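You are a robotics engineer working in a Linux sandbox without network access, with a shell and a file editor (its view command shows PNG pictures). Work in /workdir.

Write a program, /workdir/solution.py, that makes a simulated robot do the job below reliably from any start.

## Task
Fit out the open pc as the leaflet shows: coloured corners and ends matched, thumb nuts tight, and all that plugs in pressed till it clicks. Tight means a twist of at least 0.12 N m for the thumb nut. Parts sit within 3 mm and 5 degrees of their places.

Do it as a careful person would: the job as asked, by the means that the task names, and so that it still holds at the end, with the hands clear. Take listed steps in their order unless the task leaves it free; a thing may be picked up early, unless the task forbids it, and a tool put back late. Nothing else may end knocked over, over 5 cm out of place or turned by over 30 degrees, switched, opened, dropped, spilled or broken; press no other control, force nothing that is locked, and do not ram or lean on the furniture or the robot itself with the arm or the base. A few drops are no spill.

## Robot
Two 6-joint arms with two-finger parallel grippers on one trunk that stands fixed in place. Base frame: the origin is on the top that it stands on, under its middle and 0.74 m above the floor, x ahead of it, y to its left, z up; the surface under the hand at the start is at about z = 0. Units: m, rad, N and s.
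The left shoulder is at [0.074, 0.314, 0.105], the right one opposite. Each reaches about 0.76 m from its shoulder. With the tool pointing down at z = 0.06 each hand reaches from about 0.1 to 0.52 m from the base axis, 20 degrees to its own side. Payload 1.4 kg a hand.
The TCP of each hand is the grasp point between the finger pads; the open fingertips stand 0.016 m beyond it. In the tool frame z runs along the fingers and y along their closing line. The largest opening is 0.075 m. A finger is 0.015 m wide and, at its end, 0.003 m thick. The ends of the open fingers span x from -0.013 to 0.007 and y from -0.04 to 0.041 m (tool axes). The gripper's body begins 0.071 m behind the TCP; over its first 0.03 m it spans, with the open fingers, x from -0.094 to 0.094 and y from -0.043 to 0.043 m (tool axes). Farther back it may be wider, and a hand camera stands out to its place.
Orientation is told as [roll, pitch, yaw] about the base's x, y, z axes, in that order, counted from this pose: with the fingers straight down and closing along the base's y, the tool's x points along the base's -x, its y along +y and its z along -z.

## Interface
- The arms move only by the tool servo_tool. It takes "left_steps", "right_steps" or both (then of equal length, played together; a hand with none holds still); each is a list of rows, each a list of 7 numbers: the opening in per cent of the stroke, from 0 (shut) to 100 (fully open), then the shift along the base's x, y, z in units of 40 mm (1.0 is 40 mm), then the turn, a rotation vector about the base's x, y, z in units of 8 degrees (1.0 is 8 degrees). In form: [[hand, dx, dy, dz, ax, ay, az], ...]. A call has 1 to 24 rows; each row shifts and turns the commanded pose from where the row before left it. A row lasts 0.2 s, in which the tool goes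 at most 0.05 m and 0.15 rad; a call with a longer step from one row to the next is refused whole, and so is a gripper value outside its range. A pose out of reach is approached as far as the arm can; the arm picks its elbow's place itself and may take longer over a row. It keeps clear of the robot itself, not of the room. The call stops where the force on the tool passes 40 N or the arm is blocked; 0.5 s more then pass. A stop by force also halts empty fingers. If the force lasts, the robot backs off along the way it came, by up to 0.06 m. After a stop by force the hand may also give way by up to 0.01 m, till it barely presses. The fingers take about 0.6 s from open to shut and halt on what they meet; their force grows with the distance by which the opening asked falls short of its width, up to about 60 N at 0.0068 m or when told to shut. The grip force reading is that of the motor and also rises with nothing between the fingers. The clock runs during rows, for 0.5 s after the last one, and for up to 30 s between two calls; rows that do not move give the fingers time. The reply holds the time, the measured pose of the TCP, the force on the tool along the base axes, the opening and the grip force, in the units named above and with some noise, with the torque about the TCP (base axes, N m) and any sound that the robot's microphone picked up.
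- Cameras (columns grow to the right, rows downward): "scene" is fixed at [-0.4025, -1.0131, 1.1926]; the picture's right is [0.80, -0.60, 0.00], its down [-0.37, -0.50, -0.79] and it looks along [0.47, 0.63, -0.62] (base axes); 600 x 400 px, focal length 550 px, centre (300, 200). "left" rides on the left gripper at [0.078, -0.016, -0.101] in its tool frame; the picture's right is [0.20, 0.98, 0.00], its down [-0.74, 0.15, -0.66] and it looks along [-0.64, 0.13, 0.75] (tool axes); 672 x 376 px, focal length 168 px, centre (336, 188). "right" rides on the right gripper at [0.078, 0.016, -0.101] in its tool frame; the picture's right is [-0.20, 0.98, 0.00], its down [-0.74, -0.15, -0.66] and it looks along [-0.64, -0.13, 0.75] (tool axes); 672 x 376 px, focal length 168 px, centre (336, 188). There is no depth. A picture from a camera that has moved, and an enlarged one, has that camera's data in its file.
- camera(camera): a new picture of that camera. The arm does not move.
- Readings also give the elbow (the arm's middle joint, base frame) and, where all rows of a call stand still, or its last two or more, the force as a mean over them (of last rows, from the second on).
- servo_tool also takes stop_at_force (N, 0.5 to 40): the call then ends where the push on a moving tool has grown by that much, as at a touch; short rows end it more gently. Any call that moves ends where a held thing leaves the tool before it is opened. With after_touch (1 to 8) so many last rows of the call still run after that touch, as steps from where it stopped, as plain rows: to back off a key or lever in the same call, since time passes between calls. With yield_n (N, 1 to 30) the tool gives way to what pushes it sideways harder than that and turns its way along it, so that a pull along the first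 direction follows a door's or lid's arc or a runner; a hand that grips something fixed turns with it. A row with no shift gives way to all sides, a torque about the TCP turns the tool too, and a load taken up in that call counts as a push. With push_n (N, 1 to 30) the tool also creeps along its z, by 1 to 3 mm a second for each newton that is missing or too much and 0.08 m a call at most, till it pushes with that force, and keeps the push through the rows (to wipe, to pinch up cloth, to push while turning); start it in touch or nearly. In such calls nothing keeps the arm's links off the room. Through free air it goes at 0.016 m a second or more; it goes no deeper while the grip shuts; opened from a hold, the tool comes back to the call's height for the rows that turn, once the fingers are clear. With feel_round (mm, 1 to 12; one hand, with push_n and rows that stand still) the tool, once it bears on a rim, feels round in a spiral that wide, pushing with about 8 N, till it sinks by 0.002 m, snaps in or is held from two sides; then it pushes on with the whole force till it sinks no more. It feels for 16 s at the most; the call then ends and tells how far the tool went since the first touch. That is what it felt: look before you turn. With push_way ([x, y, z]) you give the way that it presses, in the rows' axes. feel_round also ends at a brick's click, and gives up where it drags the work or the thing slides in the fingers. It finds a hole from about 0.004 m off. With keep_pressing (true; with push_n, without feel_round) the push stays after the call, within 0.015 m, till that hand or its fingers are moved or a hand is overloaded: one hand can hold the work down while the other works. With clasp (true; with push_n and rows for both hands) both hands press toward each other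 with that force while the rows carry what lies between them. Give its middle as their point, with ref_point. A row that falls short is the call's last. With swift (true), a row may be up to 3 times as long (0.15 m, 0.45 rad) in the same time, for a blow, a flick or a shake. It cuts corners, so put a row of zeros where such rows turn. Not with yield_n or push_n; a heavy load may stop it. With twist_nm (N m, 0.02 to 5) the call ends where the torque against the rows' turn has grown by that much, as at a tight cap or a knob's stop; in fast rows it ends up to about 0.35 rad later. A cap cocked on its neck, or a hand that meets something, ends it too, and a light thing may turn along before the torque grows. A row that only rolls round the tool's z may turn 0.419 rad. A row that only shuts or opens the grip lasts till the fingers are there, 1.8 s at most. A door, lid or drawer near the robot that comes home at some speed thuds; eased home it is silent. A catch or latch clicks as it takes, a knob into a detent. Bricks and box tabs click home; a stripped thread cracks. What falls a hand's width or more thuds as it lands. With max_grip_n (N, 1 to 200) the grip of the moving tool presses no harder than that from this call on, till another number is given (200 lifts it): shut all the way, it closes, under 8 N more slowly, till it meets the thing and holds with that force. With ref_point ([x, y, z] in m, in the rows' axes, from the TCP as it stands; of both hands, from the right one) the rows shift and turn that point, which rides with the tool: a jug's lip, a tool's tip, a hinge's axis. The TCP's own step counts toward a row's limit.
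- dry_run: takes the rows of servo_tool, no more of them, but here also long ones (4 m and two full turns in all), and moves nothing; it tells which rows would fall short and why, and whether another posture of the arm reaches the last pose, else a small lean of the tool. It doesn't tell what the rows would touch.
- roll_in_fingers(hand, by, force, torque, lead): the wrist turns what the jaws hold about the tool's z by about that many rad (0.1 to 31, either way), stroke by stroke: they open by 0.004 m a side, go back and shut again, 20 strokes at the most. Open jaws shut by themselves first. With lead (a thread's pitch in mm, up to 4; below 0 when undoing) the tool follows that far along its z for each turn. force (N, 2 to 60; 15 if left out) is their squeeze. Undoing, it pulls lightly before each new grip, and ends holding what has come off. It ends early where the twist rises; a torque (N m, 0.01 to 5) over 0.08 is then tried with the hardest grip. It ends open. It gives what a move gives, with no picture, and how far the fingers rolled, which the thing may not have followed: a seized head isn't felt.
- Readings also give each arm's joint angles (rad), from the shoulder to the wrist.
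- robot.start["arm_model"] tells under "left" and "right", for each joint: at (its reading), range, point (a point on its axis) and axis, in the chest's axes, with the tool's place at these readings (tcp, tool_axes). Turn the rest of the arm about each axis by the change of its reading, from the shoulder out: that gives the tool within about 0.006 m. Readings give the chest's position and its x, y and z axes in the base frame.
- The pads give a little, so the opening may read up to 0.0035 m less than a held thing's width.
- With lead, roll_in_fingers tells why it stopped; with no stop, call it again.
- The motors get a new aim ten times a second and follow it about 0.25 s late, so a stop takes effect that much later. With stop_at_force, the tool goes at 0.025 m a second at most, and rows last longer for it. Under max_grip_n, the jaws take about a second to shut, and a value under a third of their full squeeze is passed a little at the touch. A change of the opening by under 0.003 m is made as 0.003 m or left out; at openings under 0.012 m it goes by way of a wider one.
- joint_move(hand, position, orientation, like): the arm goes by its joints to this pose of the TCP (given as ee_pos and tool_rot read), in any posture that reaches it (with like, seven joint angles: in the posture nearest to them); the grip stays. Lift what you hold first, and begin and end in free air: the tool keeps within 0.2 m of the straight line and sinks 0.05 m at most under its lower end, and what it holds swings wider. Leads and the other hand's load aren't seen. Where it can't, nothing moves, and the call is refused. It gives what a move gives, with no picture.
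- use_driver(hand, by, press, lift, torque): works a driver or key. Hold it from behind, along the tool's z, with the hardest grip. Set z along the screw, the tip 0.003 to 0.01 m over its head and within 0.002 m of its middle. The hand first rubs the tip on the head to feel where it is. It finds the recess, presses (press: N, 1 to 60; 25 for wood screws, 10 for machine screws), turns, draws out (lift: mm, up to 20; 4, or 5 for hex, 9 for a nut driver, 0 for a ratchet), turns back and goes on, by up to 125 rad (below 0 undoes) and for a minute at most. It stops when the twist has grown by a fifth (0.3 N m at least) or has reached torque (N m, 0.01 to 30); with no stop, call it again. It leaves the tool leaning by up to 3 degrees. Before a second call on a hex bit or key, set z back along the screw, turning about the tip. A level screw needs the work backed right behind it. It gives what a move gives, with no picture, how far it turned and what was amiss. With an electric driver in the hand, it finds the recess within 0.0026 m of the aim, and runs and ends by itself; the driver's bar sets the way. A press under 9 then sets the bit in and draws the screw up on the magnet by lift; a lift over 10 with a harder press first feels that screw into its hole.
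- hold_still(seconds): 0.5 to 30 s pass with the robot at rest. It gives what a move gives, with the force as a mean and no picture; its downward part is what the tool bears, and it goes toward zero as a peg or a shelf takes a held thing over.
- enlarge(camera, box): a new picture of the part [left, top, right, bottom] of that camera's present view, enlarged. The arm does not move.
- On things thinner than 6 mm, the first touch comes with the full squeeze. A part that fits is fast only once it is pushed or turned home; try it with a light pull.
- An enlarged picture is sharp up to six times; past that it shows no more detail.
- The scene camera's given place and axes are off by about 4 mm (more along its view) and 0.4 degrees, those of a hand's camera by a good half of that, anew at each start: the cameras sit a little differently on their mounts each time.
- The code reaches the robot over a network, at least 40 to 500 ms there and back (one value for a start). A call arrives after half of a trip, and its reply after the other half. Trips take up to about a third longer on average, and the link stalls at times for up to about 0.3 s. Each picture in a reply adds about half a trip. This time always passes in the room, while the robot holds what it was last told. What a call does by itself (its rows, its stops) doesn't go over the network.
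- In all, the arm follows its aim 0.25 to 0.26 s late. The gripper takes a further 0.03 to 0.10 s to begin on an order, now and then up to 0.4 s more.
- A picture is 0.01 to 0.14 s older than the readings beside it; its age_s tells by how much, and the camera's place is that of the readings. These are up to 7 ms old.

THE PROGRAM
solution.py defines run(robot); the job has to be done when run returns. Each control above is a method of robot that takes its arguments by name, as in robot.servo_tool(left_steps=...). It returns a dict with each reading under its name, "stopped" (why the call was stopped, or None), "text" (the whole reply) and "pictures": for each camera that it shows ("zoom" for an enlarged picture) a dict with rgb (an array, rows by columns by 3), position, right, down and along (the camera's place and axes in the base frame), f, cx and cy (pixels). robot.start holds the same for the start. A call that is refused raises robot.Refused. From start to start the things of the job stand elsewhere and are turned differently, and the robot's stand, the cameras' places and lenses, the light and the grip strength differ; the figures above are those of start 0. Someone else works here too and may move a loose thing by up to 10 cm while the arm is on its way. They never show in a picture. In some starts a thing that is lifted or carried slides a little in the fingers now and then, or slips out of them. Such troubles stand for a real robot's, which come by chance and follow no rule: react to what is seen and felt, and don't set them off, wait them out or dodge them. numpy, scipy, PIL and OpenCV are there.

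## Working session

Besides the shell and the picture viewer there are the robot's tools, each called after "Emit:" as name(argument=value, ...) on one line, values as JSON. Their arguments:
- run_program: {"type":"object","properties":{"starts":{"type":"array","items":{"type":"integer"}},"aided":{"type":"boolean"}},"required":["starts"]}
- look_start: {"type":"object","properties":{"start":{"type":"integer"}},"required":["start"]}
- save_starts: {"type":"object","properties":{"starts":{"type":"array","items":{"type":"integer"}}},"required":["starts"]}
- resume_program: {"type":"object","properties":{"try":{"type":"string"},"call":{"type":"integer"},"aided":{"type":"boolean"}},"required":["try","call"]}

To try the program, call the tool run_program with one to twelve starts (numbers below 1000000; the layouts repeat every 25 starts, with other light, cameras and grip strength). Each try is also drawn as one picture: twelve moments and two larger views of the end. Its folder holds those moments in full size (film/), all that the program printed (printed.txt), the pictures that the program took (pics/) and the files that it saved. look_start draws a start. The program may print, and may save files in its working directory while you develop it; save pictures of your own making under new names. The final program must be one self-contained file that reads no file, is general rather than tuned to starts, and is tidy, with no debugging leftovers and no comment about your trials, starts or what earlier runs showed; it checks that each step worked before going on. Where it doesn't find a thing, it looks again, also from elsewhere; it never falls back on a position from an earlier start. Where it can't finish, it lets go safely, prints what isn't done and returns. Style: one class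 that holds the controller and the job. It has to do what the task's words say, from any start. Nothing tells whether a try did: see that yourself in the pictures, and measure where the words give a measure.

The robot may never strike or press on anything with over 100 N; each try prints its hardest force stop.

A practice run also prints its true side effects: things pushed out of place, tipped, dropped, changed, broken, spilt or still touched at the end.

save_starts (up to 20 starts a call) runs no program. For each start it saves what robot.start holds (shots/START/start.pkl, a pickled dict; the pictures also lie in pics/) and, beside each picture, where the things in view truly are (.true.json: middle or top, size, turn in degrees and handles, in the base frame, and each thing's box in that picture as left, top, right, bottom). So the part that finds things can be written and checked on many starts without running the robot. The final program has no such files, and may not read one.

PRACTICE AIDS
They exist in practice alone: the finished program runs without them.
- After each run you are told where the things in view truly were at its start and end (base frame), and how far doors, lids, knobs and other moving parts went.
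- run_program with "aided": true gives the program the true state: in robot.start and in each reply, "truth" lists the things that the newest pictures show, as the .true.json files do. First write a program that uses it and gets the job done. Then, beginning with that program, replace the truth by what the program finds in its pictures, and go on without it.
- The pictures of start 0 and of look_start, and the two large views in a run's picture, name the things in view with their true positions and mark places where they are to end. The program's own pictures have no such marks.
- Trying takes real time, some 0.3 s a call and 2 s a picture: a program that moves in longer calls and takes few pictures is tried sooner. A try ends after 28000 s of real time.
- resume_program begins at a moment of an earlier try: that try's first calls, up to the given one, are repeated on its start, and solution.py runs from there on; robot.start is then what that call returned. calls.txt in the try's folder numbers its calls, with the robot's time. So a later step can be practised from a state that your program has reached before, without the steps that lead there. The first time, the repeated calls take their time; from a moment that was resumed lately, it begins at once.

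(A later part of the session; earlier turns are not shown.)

```bash
cd /workdir && ls -la . src dev exp runs && wc -l src/*.py
```

```text
.:
total 112
drwxr-xr-x 10 agent agent  4096 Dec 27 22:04 .
drwxr-xr-x 22 root  root   4096 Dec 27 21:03 ..
drwxr-xr-x  2 agent agent  4096 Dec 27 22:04 __pycache__
drwxr-xr-x  2 agent agent  4096 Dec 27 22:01 dev
drwxr-xr-x  2 agent agent  4096 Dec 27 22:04 exp
-rwxr-xr-x  1 agent agent    88 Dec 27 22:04 mk.sh
drwxr-xr-x  2 agent agent  4096 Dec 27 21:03 pics
drwxr-xr-x 17 agent agent  4096 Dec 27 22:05 runs
drwxr-xr-x 22 agent agent  4096 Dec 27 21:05 shots
-rw-r--r--  1 agent agent 54577 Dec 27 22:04 solution.py
drwxr-xr-x  2 agent agent  4096 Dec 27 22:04 src
drwxr-xr-x  3 agent agent  4096 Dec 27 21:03 start0
-rw-r--r--  1 agent agent   541 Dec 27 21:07 survey.py
-rw-r--r--  1 agent agent   623 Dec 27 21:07 survey2.py

dev:
total 80
drwxr-xr-x  2 agent agent 4096 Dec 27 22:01 .
drwxr-xr-x 10 agent agent 4096 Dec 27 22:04 ..
-rw-r--r--  1 agent agent 1940 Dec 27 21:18 ba.py
-rw-r--r--  1 agent agent 6821 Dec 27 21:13 base.py
-rw-r--r--  1 agent agent 1595 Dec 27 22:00 ff.py
-rw-r--r--  1 agent agent 1393 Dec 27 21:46 kin1.py
-rw-r--r--  1 agent agent 2465 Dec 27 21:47 kin2.py
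-rw-r--r--  1 agent agent  762 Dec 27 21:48 kin3.py
-rw-r--r--  1 agent agent 1217 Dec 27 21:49 kin4.py
-rw-r--r--  1 agent agent 2634 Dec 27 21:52 kin5.py
-rw-r--r--  1 agent agent 1994 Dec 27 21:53 kin6.py
-rw-r--r--  1 agent agent 6013 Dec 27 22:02 lib.py
-rw-r--r--  1 agent agent  695 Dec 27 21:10 mont.py
-rw-r--r--  1 agent agent  762 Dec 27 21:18 pc_cams.pkl
-rw-r--r--  1 agent agent  762 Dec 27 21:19 pc_cams2.pkl
-rw-r--r--  1 agent agent 1569 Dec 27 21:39 pf.py
-rw-r--r--  1 agent agent  546 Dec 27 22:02 t.py
-rw-r--r--  1 agent agent 2937 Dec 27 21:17 views.py

exp:
total 40
drwxr-xr-x  2 agent agent 4096 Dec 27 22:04 .
drwxr-xr-x 10 agent agent 4096 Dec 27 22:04 ..
-rw-r--r--  1 agent agent  770 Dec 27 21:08 e1.py
-rw-r--r--  1 agent agent  455 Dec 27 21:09 e2.py
-rw-r--r--  1 agent agent  935 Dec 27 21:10 e3.py
-rw-r--r--  1 agent agent  769 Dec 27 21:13 e4.py
-rw-r--r--  1 agent agent  809 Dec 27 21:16 e5.py
-rw-r--r--  1 agent agent 2208 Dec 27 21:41 e6.py
-rw-r--r--  1 agent agent 2059 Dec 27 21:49 e7.py
-rw-r--r--  1 agent agent 2627 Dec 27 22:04 s1.py

runs:
total 68
drwxr-xr-x 17 agent agent 4096 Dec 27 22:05 .
drwxr-xr-x 10 agent agent 4096 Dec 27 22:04 ..
drwxr-xr-x  3 agent agent 4096 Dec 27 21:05 002_start1
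drwxr-xr-x  4 agent agent 4096 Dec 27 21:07 003_start0
drwxr-xr-x  4 agent agent 4096 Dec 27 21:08 004_start0
drwxr-xr-x  4 agent agent 4096 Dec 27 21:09 005_start0
drwxr-xr-x  4 agent agent 4096 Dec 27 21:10 006_start0
drwxr-xr-x  4 agent agent 4096 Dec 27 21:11 007_start0
drwxr-xr-x  4 agent agent 4096 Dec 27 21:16 008_start0
drwxr-xr-x  4 agent agent 4096 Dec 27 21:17 009_start0
drwxr-xr-x  4 agent agent 4096 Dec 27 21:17 009_start2
drwxr-xr-x  4 agent agent 4096 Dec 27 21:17 009_start5
drwxr-xr-x  4 agent agent 4096 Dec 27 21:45 010_start13
drwxr-xr-x  4 agent agent 4096 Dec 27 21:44 010_start6
drwxr-xr-x  4 agent agent 4096 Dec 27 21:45 010_start8
drwxr-xr-x  4 agent agent 4096 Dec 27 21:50 011_start8
drwxr-xr-x  4 agent agent 4096 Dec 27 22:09 012_start14

src:
total 76
drwxr-xr-x  2 agent agent  4096 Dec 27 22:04 .
drwxr-xr-x 10 agent agent  4096 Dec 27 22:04 ..
-rw-r--r--  1 agent agent  3064 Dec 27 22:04 a_head.py
-rw-r--r--  1 agent agent  3929 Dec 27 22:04 b_solids.py
-rw-r--r--  1 agent agent  4771 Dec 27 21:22 c_models.py
-rw-r--r--  1 agent agent 12372 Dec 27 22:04 d_vision.py
-rw-r--r--  1 agent agent  5651 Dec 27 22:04 e_arm.py
-rw-r--r--  1 agent agent  2263 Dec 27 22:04 f_map.py
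-rw-r--r--  1 agent agent 12995 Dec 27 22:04 g_robot.py
-rw-r--r--  1 agent agent  6905 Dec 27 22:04 h_calib.py
   98 src/a_head.py
   89 src/b_solids.py
  109 src/c_models.py
  233 src/d_vision.py
  120 src/e_arm.py
   44 src/f_map.py
  241 src/g_robot.py
  116 src/h_calib.py
 1050 total
```

```bash
cd /workdir && cat src/a_head.py src/b_solids.py src/c_models.py
```

```text
"""Fits out the open PC as its leaflet shows, with two arms and their hand cameras.

Every thing is a small model of convex solids. The cameras lay these models on their pictures to
tell where things are, and the same models keep the hands clear of what stands around. Lengths are
in m, except in the models, which are in mm.
"""
import functools
import heapq
import itertools
import math
from types import SimpleNamespace as Record

import cv2
import numpy as np
from scipy.optimize import least_squares
from scipy.spatial import ConvexHull
from scipy.spatial.transform import Rotation

cv2.setNumThreads(1)
MM = 0.001
DEG = math.pi / 180
UP = np.array([0.0, 0.0, 1.0])
DOWNWARD = np.diag([-1.0, 1.0, -1.0])
X, Y, Z = range(3)


# ---------------------------------------------------------------- poses (singly or in stacks)

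def spin(axis, angle):
    angle = np.asarray(angle, float)
    i, j = (axis + 1) % 3, (axis + 2) % 3
    out = np.zeros(angle.shape + (3, 3))
    out[..., axis, axis] = 1
    out[..., i, i] = out[..., j, j] = np.cos(angle)
    out[..., j, i] = np.sin(angle)
    out[..., i, j] = -out[..., j, i]
    return out


def exp_rot(vector):
    return Rotation.from_rotvec(vector).as_matrix()


def log_rot(matrix):
    return Rotation.from_matrix(matrix).as_rotvec()


def pose(rotation=np.eye(3), position=(0, 0, 0)):
    out = np.zeros(np.broadcast_shapes(np.shape(rotation)[:-2], np.shape(position)[:-1]) + (4, 4))
    out[..., :3, :3], out[..., :3, 3], out[..., 3, 3] = rotation, position, 1
    return out


def inverse(frame):
    back = np.swapaxes(frame[..., :3, :3], -1, -2)
    return pose(back, -(back @ frame[..., :3, 3:])[..., 0])


def apply(frame, points):
    """Points in a frame's axes, told in its parent's."""
    turned = np.asarray(points, float) @ np.swapaxes(frame[..., :3, :3], -1, -2)
    stacked = frame.ndim > 2 and np.ndim(points) > 1
    return turned + (frame[..., None, :3, 3] if stacked else frame[..., :3, 3])


def shifted(frame, shift):
    return pose(frame[..., :3, :3], frame[..., :3, 3] + shift)


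def nudged(frame, step):
    """The frame after a small step (turn, shift) in its own axes."""
    return frame @ pose(exp_rot(step[..., :3]), step[..., 3:])


def gap(start, end):
    """The step (turn, shift) in start's axes that leads to end."""
    between = inverse(start) @ end
    return np.concatenate([log_rot(between[..., :3, :3]), between[..., :3, 3]], -1)


def length(vector):
    return np.linalg.norm(vector, axis=-1)


def unit(vector):
    return np.asarray(vector, float) / np.maximum(length(vector), 1e-12)[..., None]


def axes_from(along, across):
    """The rotation whose z is along and whose y is as near to across as may be."""
    along = unit(along)
    first = unit(np.cross(across, along))
    return np.stack(np.broadcast_arrays(first, np.cross(along, first), along), -1)


def doubt(degrees, millimetres):
    """The covariance of a step, from its spreads about and along the axes."""
    return np.diag(np.r_[np.ones(3) * degrees * DEG, np.ones(3) * millimetres * MM] ** 2)

# ---------------------------------------------------------------- shapes

# Paints: log brightness against the table, two log colour ratios, and how far each may stray.
PAINTS = {
    "any": (0.0, 0.0, 0.0, 9.0, 9.0),
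    "table": (0.0, 0.0, 0.0, 0.7, 0.14),
    "black": (-1.35, 0.0, 0.0, 0.55, 0.2),
    "slate": (-0.6, 0.0, 0.0, 0.6, 0.14),
    "finger": (-0.85, 0.0, 0.0, 0.6, 0.15),
    "metal": (-0.1, 0.0, 0.0, 0.9, 0.25),
    "white": (0.1, 0.03, -0.05, 0.55, 0.2),
    "green": (-0.9, -0.6, -0.42, 0.55, 0.35),
    "blue": (-0.6, -0.55, 0.6, 0.7, 0.38),
    "red": (-0.7, 1.0, 0.0, 0.6, 0.42),
    "purple": (-0.7, 0.33, 0.65, 0.6, 0.27),
    "yellow": (-0.1, 0.28, -1.1, 0.65, 0.45),
    "ochre": (-0.5, 0.22, -0.65, 0.55, 0.3),
    "pink": (-0.15, 0.4, 0.05, 0.6, 0.17),
}
PAINT_NAMES = list(PAINTS)
PAINT_TABLE = np.array(list(PAINTS.values()), np.float32)


def hull(paint, points):
    """A convex solid from its corners in mm: its planes and the edges between them."""
    points = np.asarray(points, float) * MM
    found = ConvexHull(points)
    planes, face = [], []
    for equation in found.equations:
        same = [i for i, p in enumerate(planes) if p[:3] @ equation[:3] > 1 - 1e-7]
        face.append(same[0] if same else len(planes))
        if not same:
            planes.append(equation)
    edges = [(*np.delete(found.simplices[i], k), face[i], face[j])
             for i, near in enumerate(found.neighbors) for k, j in enumerate(near)
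             if i < j and face[i] != face[j]]
    return Record(paint=PAINT_NAMES.index(paint), points=points, planes=np.array(planes),
                  edges=np.array(edges))


def box(paint, xs, ys, zs):
    return [hull(paint, list(itertools.product(xs, ys, zs)))]


def rod(paint, x, y, rings, sides=16, axis=2):
    """A round solid through (x, y) from rings of (height, radius), along z or another axis."""
    turn = np.arange(sides) * 2 * math.pi / sides
    points = [(x + r * math.cos(t), y + r * math.sin(t), z) for z, r in rings for t in turn]
    return [hull(paint, np.array(points)[:, {0: [2, 0, 1], 1: [0, 2, 1], 2: [0, 1, 2]}[axis]])]


def prism(paint, corners, zs):
    return [hull(paint, [(x, y, z) for x, y in corners for z in zs])]


def walls(paint, xs, ys, zs, thick):
    """An open frame with these outer bounds."""
    (x0, x1), (y0, y1) = xs, ys
    return (box(paint, (x0, x0 + thick), ys, zs) + box(paint, (x1 - thick, x1), ys, zs)
            + box(paint, xs, (y0, y0 + thick), zs) + box(paint, xs, (y1 - thick, y1), zs))


def skin(solids, spacing):
    """Points spread over the solids' faces, about this far apart."""
    points = []
    for solid in solids:
        for corners in solid.points[ConvexHull(solid.points).simplices]:
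            count = int(length(corners - np.roll(corners, 1, 0)).max() / spacing * 1.5) + 1
            shares = np.array([(i, j, count - i - j) for i in range(count + 1) for j in range(count + 1 - i)])
            points.append(shares / count @ corners)
    points = np.concatenate([s.points for s in solids] + points)
    return points[np.sort(np.unique(np.round(points / spacing), axis=0, return_index=True)[1])]


def body(solids):
    """Solids joined into one rigid shape, with flat tables of their edges."""
    points = np.concatenate([s.points for s in solids])
    low, high = points.min(0), points.max(0)
    bulk = [hull("any", points / MM)]
    return Record(
        solids=solids, low=low, high=high, middle=(low + high) / 2,
        bulk=bulk, skin=skin(bulk, max(6 * MM, length(high - low) / 16)),
        ends=np.concatenate([s.points[s.edges[:, :2]] for s in solids]),
        normals=np.concatenate([s.planes[s.edges[:, 2:], :3] for s in solids]),
        owner=np.concatenate([np.full(len(s.edges), i) for i, s in enumerate(solids)]),
        corners=np.array([list(itertools.product(*zip(s.points.min(0), s.points.max(0))))
                          for s in solids]))


SIGNS = list(itertools.product((1, -1), (1, -1)))
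SOCKET = (50.1, 44.6)
STUDS = [(SOCKET[0] + 37.5 * i, SOCKET[1] + 37.5 * j) for i, j in SIGNS]


def span(middle, half):
    return middle - half, middle + half


def pc_shape():
    """The case and its board, in mm: x away from the robot, y to the left."""
    x, y = SOCKET
    solids = walls("black", (-110, 110), (-143, 143), (0, 33.8), 2.5)
    solids += box("metal", (-107.5, 107.5), (-140.5, 140.5), (0, 4))
    solids += box("green", (-103.3, 103.3), (-57.5, 137), (10.4, 12))
    solids += box("blue", (-27, -19.4), (22, 115.4), (12, 20))
    solids += box("white", (-79.2, -71.5), (78.3, 111.3), (12, 20))
    solids += box("ochre", span(x, 17.1), span(y, 17.1), (12, 19))
    solids += prism("yellow", [(33.3, 77.7), (17, 77.7), (17, 61.4)], (12, 12.2))
    for i, j in SIGNS:
        solids += box("black", (x + 19.3 * i, x + 22.3 * i), (y + 13.2 * j, y + 22.3 * j), (12, 21.8))
        solids += box("black", (x + 13.2 * i, x + 22.3 * i), (y + 19.3 * j, y + 22.3 * j), (12, 21.8))
    for x, y in [(5.1 + 11 * k, 99.7) for k in range(9)] + [(-56.1, 73.7 + 12 * k) for k in range(4)]:
        solids += rod("metal", x, y, [(12, 3.05), (18.7, 3.05)], 12)
    for x, y in STUDS:
        solids += rod("ochre", x, y, [(12, 4.15), (26.8, 4.15)], 12)
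        solids += rod("metal", x, y, [(26.8, 2.55), (38.5, 2.55), (40.3, 1.3)], 12)
    for y in (-20.8, -46.7):
        solids += box("black", (-48, 92.1), span(y, 4.3), (12, 20))
        solids += box("white", (92.1, 98.1), span(y, 4.3), (12, 23.6))
    for y in (-82.7, -118.7):
        solids += walls("black", (-104.1, 1.4), span(y, 8), (4, 28), 1.6)
        solids += box("yellow", (1.4, 4.2), span(y, 8), (4, 28))
    solids += walls("metal", (11, 103.6), (-129.2, -72.1), (4, 20), 1.7)
    solids += walls("black", (18.6, 81.6), (111.7, 133.9), (12, 28), 1.7)
    solids += walls("black", (-96.7, -59.7), (-52.4, -15.4), (12, 18.2), 1.7)
    return body(solids)


# The parts, each turned as it sits in the PC, with its origin under its middle.

def processor_shape():
    return body(box("green", (-19, 19), (-19, 19), (0, 1.6)) + box("metal", (-17, 17), (-17, 17), (1.6, 5))
                + prism("yellow", [(-16, 16), (-3, 16), (-16, 3)], (5, 5.1)))


def large_sink_shape():
    solids = box("metal", (-45, 45), (-45, 45), (3, 6))
    for k in range(14):
        solids += box("metal", (-28, 28), span(-27 + 54 * k / 13, 1), (6, 27))
    for i, j in SIGNS:
        solids += rod("any", 37.5 * i, 37.5 * j, [(6, 3.5), (6.1, 3.5)])
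        solids += rod("black", 23 * i, 23 * j, [(27, 2), (32, 2), (35, 0.7)], 12)
    return body(solids)


def nut_shape():
    return body(rod("yellow", 0, 0, [(0, 5.5), (26, 5.5)], 24) + rod("yellow", 0, 0, [(26, 8.5), (38, 8.5)], 24))


def cooler_fan_shape():
    solids = box("black", (-28, 28), (-28, 28), (0, 15))
    solids += rod("any", 0, 0, [(-0.1, 26), (15.1, 26)], 32) + rod("red", 0, 0, [(-0.2, 10), (15.2, 10)], 24)
    return body(solids)


def case_fan_shape():
    solids = box("black", (-28, 28), (-7.5, 7.5), (0, 56))
    solids += rod("any", 0, 28, [(-7.6, 26), (7.6, 26)], 32, 1) + rod("white", 0, 28, [(-7.7, 10), (7.7, 10)], 24, 1)
    return body(solids)


def small_sink_shape():
    solids = box("blue", (-15, 15), (-15, 15), (0, 3))
    for k in range(7):
        solids += box("blue", (-15, 15), span(-13.8 + 4.6 * k, 1.2), (3, 20))
    return body(solids)


def memory_shape():
    return body(box("red", (-66, 52), (-3.5, 3.5), (7, 36)) + box("white", (52, 66), (-3.5, 3.5), (7, 36))
                + box("yellow", (-66, 66), (-0.8, 0.8), (0, 7)))


def graphics_shape():
    return body(box("black", (-0.8, 0.8), (-65, 67), (8, 62)) + box("purple", (-14, -0.8), (-63, 45), (9, 61))
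                + box("metal", (-16, 2), (67, 68), (8, 65)) + box("yellow", (-0.8, 0.8), (-42, 44), (0, 8))
                + rod("black", -7, 35, [(-14.1, 20), (-14, 20)], 24, 0) + rod("metal", -7, 35, [(-14.2, 7), (-14.1, 7)], 16, 0))


def network_shape():
    return body(box("green", (-0.8, 0.8), (-33, 42), (8, 50)) + box("green", (-13, -0.8), (-29, 15), (12, 46))
                + box("metal", (-16, 2), (42, 43), (8, 57)) + box("yellow", (-0.8, 0.8), (-13, 13), (0, 8))
                + box("metal", (-14, -0.8), (22, 42), (10, 26)))


def drive_shape():
    return body(box("metal", (-50, 50), (-5, 5), (0, 72)) + box("black", (-50, 28), (-5, 5), (72, 75))
                + box("yellow", (28, 50), (-5, 5), (72, 75)))


def supply_shape():
    solids = box("slate", (-42.5, 42.5), (-25, 25), (0, 55))
    for k in range(10):
        solids += box("black", span(-31.5 + 7 * k, 1.7), (-17, 17), (55, 55.1))
    solids += box("white", (-32, 32), (25, 25.1), (12, 43))
    return body(solids)
```

```bash
cd /workdir && cat src/d_vision.py src/e_arm.py src/f_map.py
```

```text
# ---------------------------------------------------------------- seeing shapes

def project(view, points):
    """Pixels (from the picture's corner) of points given in the camera's axes."""
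    depth = np.maximum(points[..., 2:], 1e-3)
    return points[..., :2] / depth * view.f + view.centre


def rays(view, pixels):
    flat = (np.asarray(pixels, float) - view.centre) / view.f
    return np.concatenate([flat, np.ones(flat.shape[:-1] + (1,))], -1)


def sample(image, pixels):
    """The image's values at rows of pixels."""
    at = (pixels - 0.5).astype(np.float32)
    values = cv2.remap(image, at[..., 0], at[..., 1], cv2.INTER_LINEAR, borderMode=cv2.BORDER_REPLICATE)
    return values.astype(np.float32)


def tones(rgb, white):
    """Log brightness and log colour ratios, all zero for the table's own grey."""
    scaled = np.log(rgb / white.astype(np.float32) + 0.08) - np.float32(math.log(1.08))
    red, green, blue = scaled[..., 0], scaled[..., 1], scaled[..., 2]
    return np.stack([(red + green + blue) / 3, red - green, blue - green], -1)


def likeness(tone, paint):
    """How well tones match a paint, from 0 to 1."""
    spec = PAINT_TABLE[paint]
    off = ((tone[..., 0] - spec[..., 0]) / spec[..., 3]) ** 2
    off += ((tone[..., 1] - spec[..., 1]) ** 2 + (tone[..., 2] - spec[..., 2]) ** 2) / spec[..., 4] ** 2
    return 1 / (1 + (off / 3) ** 2)


def cast(view, scene, pixels):
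    """What the pixels see of a scene, a list of (shape, its pose in the camera's axes)."""
    direction = rays(view, pixels)
    count = len(direction)
    hit = Record(depth=np.full(count, np.inf), thing=np.full(count, -1), solid=np.full(count, -1),
                 paint=np.zeros(count, int), normal=np.zeros((count, 3)))
    for index, (shape, frame) in enumerate(scene):
        eye = inverse(frame)[:3, 3]
        local = direction @ frame[:3, :3]
        corners = apply(frame, shape.corners)
        flat = project(view, corners)
        low, high = flat.min(1), flat.max(1)
        inside = ((pixels[:, 0] >= low[:, :1]) & (pixels[:, 0] <= high[:, :1])
                  & (pixels[:, 1] >= low[:, 1:]) & (pixels[:, 1] <= high[:, 1:]))
        for k in np.nonzero(inside.any(1) & (corners[..., 2].max(1) > 0))[0]:
            chosen, solid = np.nonzero(inside[k])[0], shape.solids[k]
            slope = local[chosen] @ solid.planes[:, :3].T
            slope[np.abs(slope) < 1e-12] = 1e-12
            reach = -(solid.planes[:, :3] @ eye + solid.planes[:, 3]) / slope
            entry = np.where(slope < 0, reach, -np.inf)
            near, far = entry.max(1), np.where(slope > 0, reach, np.inf).min(1)
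            won = (near <= far) & (near > 0) & (near < hit.depth[chosen])
            chosen = chosen[won]
            hit.depth[chosen], hit.thing[chosen], hit.solid[chosen] = near[won], index, k
            hit.paint[chosen] = solid.paint
            hit.normal[chosen] = solid.planes[entry[won].argmax(1), :3] @ frame[:3, :3].T
    return hit


def outline(view, scene, most=500, spacing=7.0):
    """Points on the edges of the scene's first shape that show in the view, with the paints beside them."""
    shape, frame = scene[0]
    ends = apply(frame, shape.ends)
    normals = shape.normals @ frame[:3, :3].T
    facing = np.einsum("eij,ej->ei", normals, unit(ends.mean(1))) < 0
    smooth = np.einsum("ej,ej->e", normals[:, 0], normals[:, 1]) > 0.8
    wanted = np.where(smooth, facing[:, 0] != facing[:, 1], facing.any(1))
    index = np.nonzero(wanted & (ends[..., 2].max(1) > 0.02))[0]
    flat = project(view, np.concatenate([ends[index, :, :2], np.maximum(ends[index, :, 2:], 0.02)], -1))
    counts = np.minimum(np.linalg.norm(flat[:, 1] - flat[:, 0], axis=1) / spacing, 400)
    counts = (counts + (index * 0.618) % 1).astype(int)
    edge = np.repeat(index, counts)
    part = (np.arange(len(edge)) - np.repeat(np.cumsum(counts) - counts, counts) + 0.5) / np.repeat(counts, counts)
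    points = ends[edge, 0] + part[:, None] * (ends[edge, 1] - ends[edge, 0])
    pixels = project(view, points)
    keep = np.nonzero((points[:, 2] > 0.02) & (pixels > 5).all(1) & (pixels < view.size - 5).all(1))[0]
    keep = keep[::max(1, len(keep) // (3 * most))]
    edge, points, pixels = edge[keep], points[keep], pixels[keep]
    along = unit(project(view, points + 1e-4 * unit(ends[edge, 1] - ends[edge, 0])) - pixels)
    across = along[:, ::-1] * [1, -1]
    hit = cast(view, scene, np.concatenate([pixels + k * across for k in (-2.5, -0.3, 0.3, 2.5)]))
    depth, thing, solid, paint = (a.reshape(4, -1) for a in (hit.depth, hit.thing, hit.solid, hit.paint))
    normal = hit.normal.reshape(4, -1, 3)
    level = np.abs(depth[1:3] - points[:, 2]) < 1.5 * MM
    seen = ((thing[1:3] == 0) & (solid[1:3] == shape.owner[edge]) & level).any(0)
    seen &= (depth[1:3] > points[:, 2] - 1.5 * MM).all(0)
    plain = (paint[0] == paint[1]) & (paint[2] == paint[3])
    crease = (normal[1] * normal[2]).sum(1) < 0.7
    keep = np.nonzero(seen & plain & ((paint[1] != paint[2]) | crease))[0]
    if len(keep) > most:
        keep = keep[np.linspace(0, len(keep) - 1, most).astype(int)]
    return Record(local=apply(inverse(frame), points[keep]), pixels=pixels[keep], across=across[keep],
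                  along=along[keep], paints=paint[1:3, keep].T, edge=edge[keep])


def find_edges(view, marks, reach, most=4):
    """For each outline point the likeliest picture edges across it: their offsets and merits."""
    steps = np.arange(-reach - 4, reach + 5)
    line = marks.pixels[:, None] + steps[:, None] * marks.across[:, None]
    profile = sum(sample(view.rgb, line + k * marks.along[:, None]) for k in (-2.0, 0.0, 2.0)) / 3
    slope = np.linalg.norm(profile[:, 5:-3] - profile[:, 3:-5], axis=2)
    before = tones((profile[:, 1:-7] + profile[:, 2:-6]) / 2, view.white)
    after = tones((profile[:, 6:-2] + profile[:, 7:-1]) / 2, view.white)
    change = after - before
    contrast = np.minimum(np.linalg.norm(change, axis=2), 2.5 * slope / (profile[:, 4:-4].mean(2) + 12))
    first, second = marks.paints[:, :1], marks.paints[:, 1:]
    merit = contrast ** 2 / (contrast ** 2 + 0.15 ** 2) * likeness(before, first) * likeness(after, second)
    expected = PAINT_TABLE[second, :3] - PAINT_TABLE[first, :3]
    expected[..., 0] *= np.abs(expected[..., 0]) > 0.7
    size = np.linalg.norm(expected, axis=2)
    agree = (change * expected).sum(2) / (size + 1e-6) / (np.linalg.norm(change, axis=2) + 1e-6)
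    known = (first > 0) & (second > 0) & (size > 0.3)
    merit *= np.where(known, np.clip(0.25 + 1.5 * agree, 0.03, 1), 1)
    peak = np.zeros(slope.shape, bool)
    peak[:, 1:-1] = (slope[:, 1:-1] >= slope[:, :-2]) & (slope[:, 1:-1] > slope[:, 2:])
    merit *= peak & (line[:, 4:-4] > 2).all(2) & (line[:, 4:-4] < view.size - 2).all(2)
    best = np.clip(np.argsort(-merit, 1)[:, :most], 1, slope.shape[1] - 2)
    left, mid, right = (np.take_along_axis(slope, best + k, 1) for k in (-1, 0, 1))
    offset = best - reach + np.clip(0.5 * (left - right) / np.minimum(left - 2 * mid + right, -1e-6), -0.5, 0.5)
    return offset, np.take_along_axis(merit, best, 1)


def edge_motion(view, frame, marks):
    """Pixels that each outline point moves across its edge per step of the shape in its own axes."""
    points = apply(frame, marks.local)
    depth = points[:, 2:]
    pull = np.c_[marks.across, -(marks.across * points[:, :2]).sum(1, keepdims=True) / depth] * view.f / depth
    pull = pull @ frame[:3, :3]
    return np.c_[np.cross(marks.local, pull), pull]


def fit(views, shape, guess, spread, others=(), rounds=3, most=400):
    """Lays a shape's edges on those of the views.

    guess is its pose and spread the covariance of a step from there; others are shapes with poses
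    that may hide it or lie behind it. Gives the pose, what the views tell of it, and the share of
    its edges that were found."""
    prior = np.linalg.inv(spread)
    frame, unsure = guess, spread
    out = Record(pose=guess, information=np.zeros((6, 6)), found=0.0, count=0)
    for turn in range(rounds):
        rows, offsets, merits = [], [], []
        for view in views:
            to_camera = inverse(view.pose)
            scene = [(s, to_camera @ f) for s, f in [(shape, frame), *others]]
            marks = outline(view, scene, most)
            if len(marks.edge) < 6:
                continue
            motion = edge_motion(view, scene[0][1], marks)
            sway = np.sqrt(np.einsum("ni,ij,nj->n", motion, unsure, motion))
            reach = int(np.clip(2.5 * np.percentile(sway, 80) + 3, 6, 70))
            offset, merit = find_edges(view, marks, reach, 6)
            rows.append(motion)
            offsets.append(offset)
            merits.append(merit)
        if not rows:
            return out
        motion, offset, merit = np.concatenate(rows), np.concatenate(offsets), np.concatenate(merits)
        step, information, found = settle(motion, offset, merit, prior, gap(guess, frame), unsure, turn == 0)
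        frame = nudged(frame, step)
        out = Record(pose=frame, information=information, found=found, count=len(motion))
        if turn > 0 and np.abs(motion @ step).max() < 1.0:
            break
        moved = np.outer(step, step) * 0.1
        unsure = np.linalg.inv(prior + information / 25) + moved
    return out


def settle(motion, offset, merit, prior, drift, unsure, search):
    """The step that brings most outline points onto good edges, tried from several beginnings."""
    sway = math.sqrt(np.einsum("ni,ij,nj->", motion, unsure, motion) / len(motion))
    steps = np.zeros((1, 6))
    if search and sway > 1.5:
        root = np.linalg.cholesky(unsure)
        _, modes = np.linalg.eigh(root.T @ motion.T @ motion @ root)
        grid = np.linspace(-2.6, 2.6, int(np.clip(2.2 * sway, 7, 27)) // 2 * 2 + 1)
        trial = np.array(list(itertools.product(grid, grid))) @ (root @ modes[:, -2:]).T
        some = slice(None, None, max(1, len(motion) // 150))
        miss = offset[some] - (trial @ motion[some].T)[..., None]
        score = (merit[some] / (1 + (miss / max(2.0, 0.25 * sway)) ** 2)).max(2).mean(1)
        score = score.reshape(len(grid), -1).astype(np.float32)
        tops = np.nonzero((score >= cv2.dilate(score, np.ones((3, 3)))).ravel())[0]
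        steps = np.r_[steps, trial[tops[np.argsort(-score.ravel()[tops])[:4]]]]
    share = min(1.0, 40 / len(motion))
    width = max(0.4 * sway, 2.0)
    for _ in range(16):
        miss = offset - (steps @ motion.T)[..., None]
        pull = merit * np.exp(-0.5 * (miss / width) ** 2)
        total = pull.sum(2) + 0.12
        weight = pull.sum(2) / total * share / width ** 2
        target = (pull * miss).sum(2) / total * share / width ** 2
        information = (motion.T * weight[:, None]) @ motion
        slope = target @ motion - (steps + drift) @ prior
        steps = steps + np.linalg.solve(information + prior, slope[..., None])[..., 0]
        width = max(0.75 * width, 1.0)
    miss = offset - (steps @ motion.T)[..., None]
    found = (merit * np.exp(-0.5 * (miss / 1.5) ** 2)).max(2).mean(1)
    best = np.argmax(found - 0.004 * np.einsum("si,ij,sj->s", steps + drift, prior, steps + drift))
    return steps[best], information[best], float(found[best])



def root(information, floor):
    """Weights for a step, from what is known of it and the least doubt that remains."""
    return np.linalg.cholesky(np.linalg.inv(np.linalg.inv(information + np.eye(6)) + floor)).T


def on_level(view, pixels, height):
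    """Where the rays of these pixels reach this height."""
    direction = rays(view, pixels) @ view.pose[:3, :3].T
    return view.pose[:3, 3] + direction * (height - view.pose[2, 3]) / np.minimum(direction[:, 2:], -1e-3)


def shown(view, points):
    """The share of these points that lie in the view."""
    pixels = project(view, apply(inverse(view.pose), points))
    return ((pixels > 0) & (pixels < view.size)).all(-1).mean(-1)


def table_colour(views):
    """The colour in which a camera shows the grey table."""
    colours = np.concatenate([view.rgb[::6, ::6].reshape(-1, 3) for view in views]).astype(np.float32)
    white = np.median(colours, 0)
    for brightness, colour in ((0.8, 0.15), (0.5, 0.08), (0.4, 0.05)):
        tone = tones(colours, white)
        white = np.median(colours[(np.abs(tone[:, 0]) < brightness) & (length(tone[:, 1:]) < colour)], 0)
    return white

# ---------------------------------------------------------------- the arms

JOINT_LOW = np.array([-2.583, -1.536, 0.45, -1.536, 0.3, -2.059])
JOINT_HIGH = np.array([3.019, 2.059, 3.054, 1.536, 2.84, 2.059])
FRICTION = np.array([4, 9, 9, 6, 5, 7]) * 1e-3    # how far each joint trails its command
PLAY = np.array([2, 0.4, 0.2, 0.2, 0.4, 0.3]) * 1e-3    # how far each link trails its motor
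SAG = np.array([0, 0, 0, 0.054, 0.054, 0.054])    # rad for each m of lever of the gripper's weight
UPPER_ARM, FOREARM, WRIST = 0.264, (0.245, 0.0, 0.06), 0.074
TCP_FROM_WRIST = np.array([0.044, 0.0, 0.1662])
STROKE = 0.075


def shoulder(side):
    return np.array([0.06, 0.3 * side, 0.105])


def chain(side, joints):
    """The tool's pose at these joint angles, with a point on each joint's axis and that axis."""
    q = np.moveaxis(joints, -1, 0)
    turn = spin(Z, -side * q[0])
    points = [shoulder(side) + 0 * turn[..., X], shoulder(side) + 0.02 * turn[..., X]]
    axes = [-side * turn[..., Z]] + [turn[..., Y]] * 3
    for angle, link in ((q[1], (0, 0, UPPER_ARM)), (q[2] - math.pi / 2, FOREARM),
                        (q[3] - math.pi / 2, (0, 0, -WRIST))):
        turn = turn @ spin(Y, angle)
        points.append(points[-1] + turn @ link)
    axes.append(side * turn[..., X])
    turn = turn @ spin(X, side * (q[4] - math.pi / 2)) @ spin(Z, side * q[5])
    axes.append(side * turn[..., Z])
    turn = turn @ DOWNWARD
    return Record(tool=pose(turn, points[-1] + turn @ TCP_FROM_WRIST),
                  points=np.stack(points + points[-1:], -2), axes=np.stack(axes, -2))


def unchain(side, tool):
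    """The joint angles that give the tool this pose; beyond their limits where it is out of reach."""
    wrist = tool[..., :3, 3] - tool[..., :3, :3] @ TCP_FROM_WRIST - shoulder(side)
    heading = np.arctan2(wrist[..., Y], wrist[..., X])
    turn = spin(Z, -heading) @ tool[..., :3, :3] @ DOWNWARD
    pitch = np.arctan2(turn[..., 0, 2], turn[..., 2, 2])
    lean = -np.arcsin(np.clip(turn[..., 1, 2], -1, 1))
    roll = np.arctan2(turn[..., 1, 0], turn[..., 1, 1])
    out = length(wrist[..., :2]) - 0.02 + WRIST * np.sin(pitch)
    up = wrist[..., Z] + WRIST * np.cos(pitch)
    lower = length(FOREARM)
    cosine = (out ** 2 + up ** 2 - UPPER_ARM ** 2 - lower ** 2) / (2 * UPPER_ARM * lower)
    bend = np.arccos(np.clip(cosine, -1, 1))
    second = np.arctan2(out, up) - np.arctan2(lower * np.sin(bend), UPPER_ARM + lower * np.cos(bend))
    third = bend + math.atan2(FOREARM[Z], FOREARM[X])
    return np.stack([-side * heading, second, third, pitch + math.pi - second - third,
                     math.pi / 2 + side * lean, side * roll], -1)


def sag(side, joints):
    links = chain(side, joints)
    lever = apply(links.tool, [-0.035, 0, -0.11])[..., None, :] - links.points
    return SAG * (links.axes * np.cross(lever, -UP)).sum(-1)


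def leeway(joints):
    """How far the joints are from their nearest limit."""
    return np.minimum(joints - JOINT_LOW, JOINT_HIGH - joints).min(-1)


def read_pose(reply, hand):
    rotation = Rotation.from_euler("xyz", reply[hand + "_tool_rot"]).as_matrix() @ DOWNWARD
    return pose(rotation, reply[hand + "_ee_pos"])


def camera_pose(picture):
    return pose(axes_from(picture["along"], picture["down"]), picture["position"])


def finger_solids(side, opening):
    """A finger in the tool's axes, from sections of z, far edge, inner face and outer face."""
    sections = [(16, -5.7, 0, 2.4), (-14, -31.8, 0.9, 8.5), (-50, -63.7, 3.2, 23.7), (-62, -94, 3.5, 27),
                (-71, -94, 3.5, 27)]
    rings = [[(x, side * (opening / MM / 2 + y), z) for x in (6.3, far) for y in faces]
             for z, far, *faces in sections]
    return [hull("finger", a + b) for a, b in zip(rings, rings[1:])]


@functools.lru_cache(64)
def fingers_shape(opening):
    return body(finger_solids(1, opening)[:2] + finger_solids(-1, opening)[:2])


def palm_solids(side):
    """The gripper's body, its motor, and the camera on its stalk."""
    y = -18 * side
    stalk = [(x, v + dv, z + dz) for x, v, z in ((-20, 0, -130), (80, y, -116)) for dv, dz in 7 * np.array(SIGNS)]
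    return (box("finger", (-94, 7), (-43, 43), (-101, -71)) + rod("finger", -44, 0, [(-200, 32), (-101, 32)], 8)
            + box("finger", (-92, -60), (-20, 20), (-125, -101)) + [hull("finger", stalk)]
            + box("finger", (72, 110), span(y, 17), (-132, -94)))


@functools.lru_cache(64)
def hand_solids(side, opening):
    return finger_solids(1, opening) + finger_solids(-1, opening) + palm_solids(side)


@functools.lru_cache(2)
def hand_skin(side):
    """Points on the shut hand, how they move as it opens, and how much room each needs around it."""
    groups = [(skin(finger_solids(way, 0)[part], spacing), way, room) for way in (1, -1)
              for part, spacing, room in ((slice(0, 1), 4 * MM, 0), (slice(1, 2), 9 * MM, 2 * MM),
                                          (slice(2, 4), 16 * MM, 5 * MM))]
    groups.append((skin(palm_solids(side), 20 * MM), 0, 8 * MM))
    return Record(points=np.concatenate([g[0] for g in groups]),
                  opens=np.concatenate([np.tile([0, g[1] / 2, 0], (len(g[0]), 1)) for g in groups]),
                  room=np.concatenate([np.full(len(g[0]), g[2]) for g in groups]))


def fixtures_shape():
    """What belongs to the robot and stands on the table: the arms' feet and the camera mast."""
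    solids = rod("any", 0, 0, [(0, 50), (75, 50)]) + box("any", (-200, 15), (-25, 25), (0, 600))
    for y in (-300, 300):
        solids += rod("any", 60, y, [(0, 45), (145, 45)]) + box("any", (22, 98), span(y, 102), (0, 6))
    return body(solids)

# ---------------------------------------------------------------- room to move

CELL = 2 * MM
MAP_LOW = np.array([-0.2, -0.9])
MAP_SIZE = np.array([510, 950])
GROWTH = np.array([0, 1, 2, 3, 5, 7, 10, 14, 20, 28])
ASIDE = np.r_[0, GROWTH[1:] + GROWTH[:-1]].astype(np.float32) * np.float32(CELL / 2)


def relief(scene, ground):
    """The heights over the table of the ground and the scene, widened by each number of cells in GROWTH."""
    top = np.zeros(MAP_SIZE, np.int16)
    solids = [apply(frame, solid.points) for shape, frame in scene for solid in shape.solids]
    for points in sorted(solids, key=lambda p: p[:, Z].max()):
        cells = np.int32(((points[:, :2] - MAP_LOW) / CELL - 0.5) * 16)[:, ::-1]
        cv2.fillConvexPoly(top, cv2.convexHull(cells.copy()), int(points[:, Z].max() * 1e4), shift=4)
    levels = [np.maximum(top, np.int16(ground * 1e4))]
    for step in np.diff(GROWTH):
        levels.append(cv2.dilate(levels[-1], cv2.getStructuringElement(cv2.MORPH_ELLIPSE, (2 * step + 1,) * 2)))
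    return np.stack(levels, -1)


def room_over(levels, points, steep=1.0):
    """How far points are from the relief, with heights counted steep times; below 0 inside it."""
    cells = np.clip(((points[..., :2] - MAP_LOW) / CELL).astype(int), 0, MAP_SIZE - 1)
    above = points[..., 2:].astype(np.float32) - levels[cells[..., 0], cells[..., 1]] * np.float32(1e-4)
    rise = np.maximum(above, 0) * np.float32(steep)[..., None]
    return np.where(above[..., 0] < 0, above[..., 0], np.sqrt((rise * rise + ASIDE * ASIDE).min(-1)))


def room_beside(solids, points):
    """How far points are from the nearest of these solids, at least."""
    planes = np.concatenate([s.planes for s in solids]).astype(np.float32)
    starts = np.cumsum([0] + [len(s.planes) for s in solids[:-1]])
    heights = planes[:, :3] @ points.reshape(-1, 3).T.astype(np.float32) + planes[:, 3:]
    return np.min([block.max(0) for block in np.split(heights, starts[1:])], 0).reshape(points.shape[:-1])


def room_along(start, end, points):
    """How far points are from the line between start and end."""
    way = end - start
    share = np.clip(((points - start) * way).sum(-1) / (way * way).sum(-1), 0, 1)
    return length(points - start - share[..., None] * way)
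```

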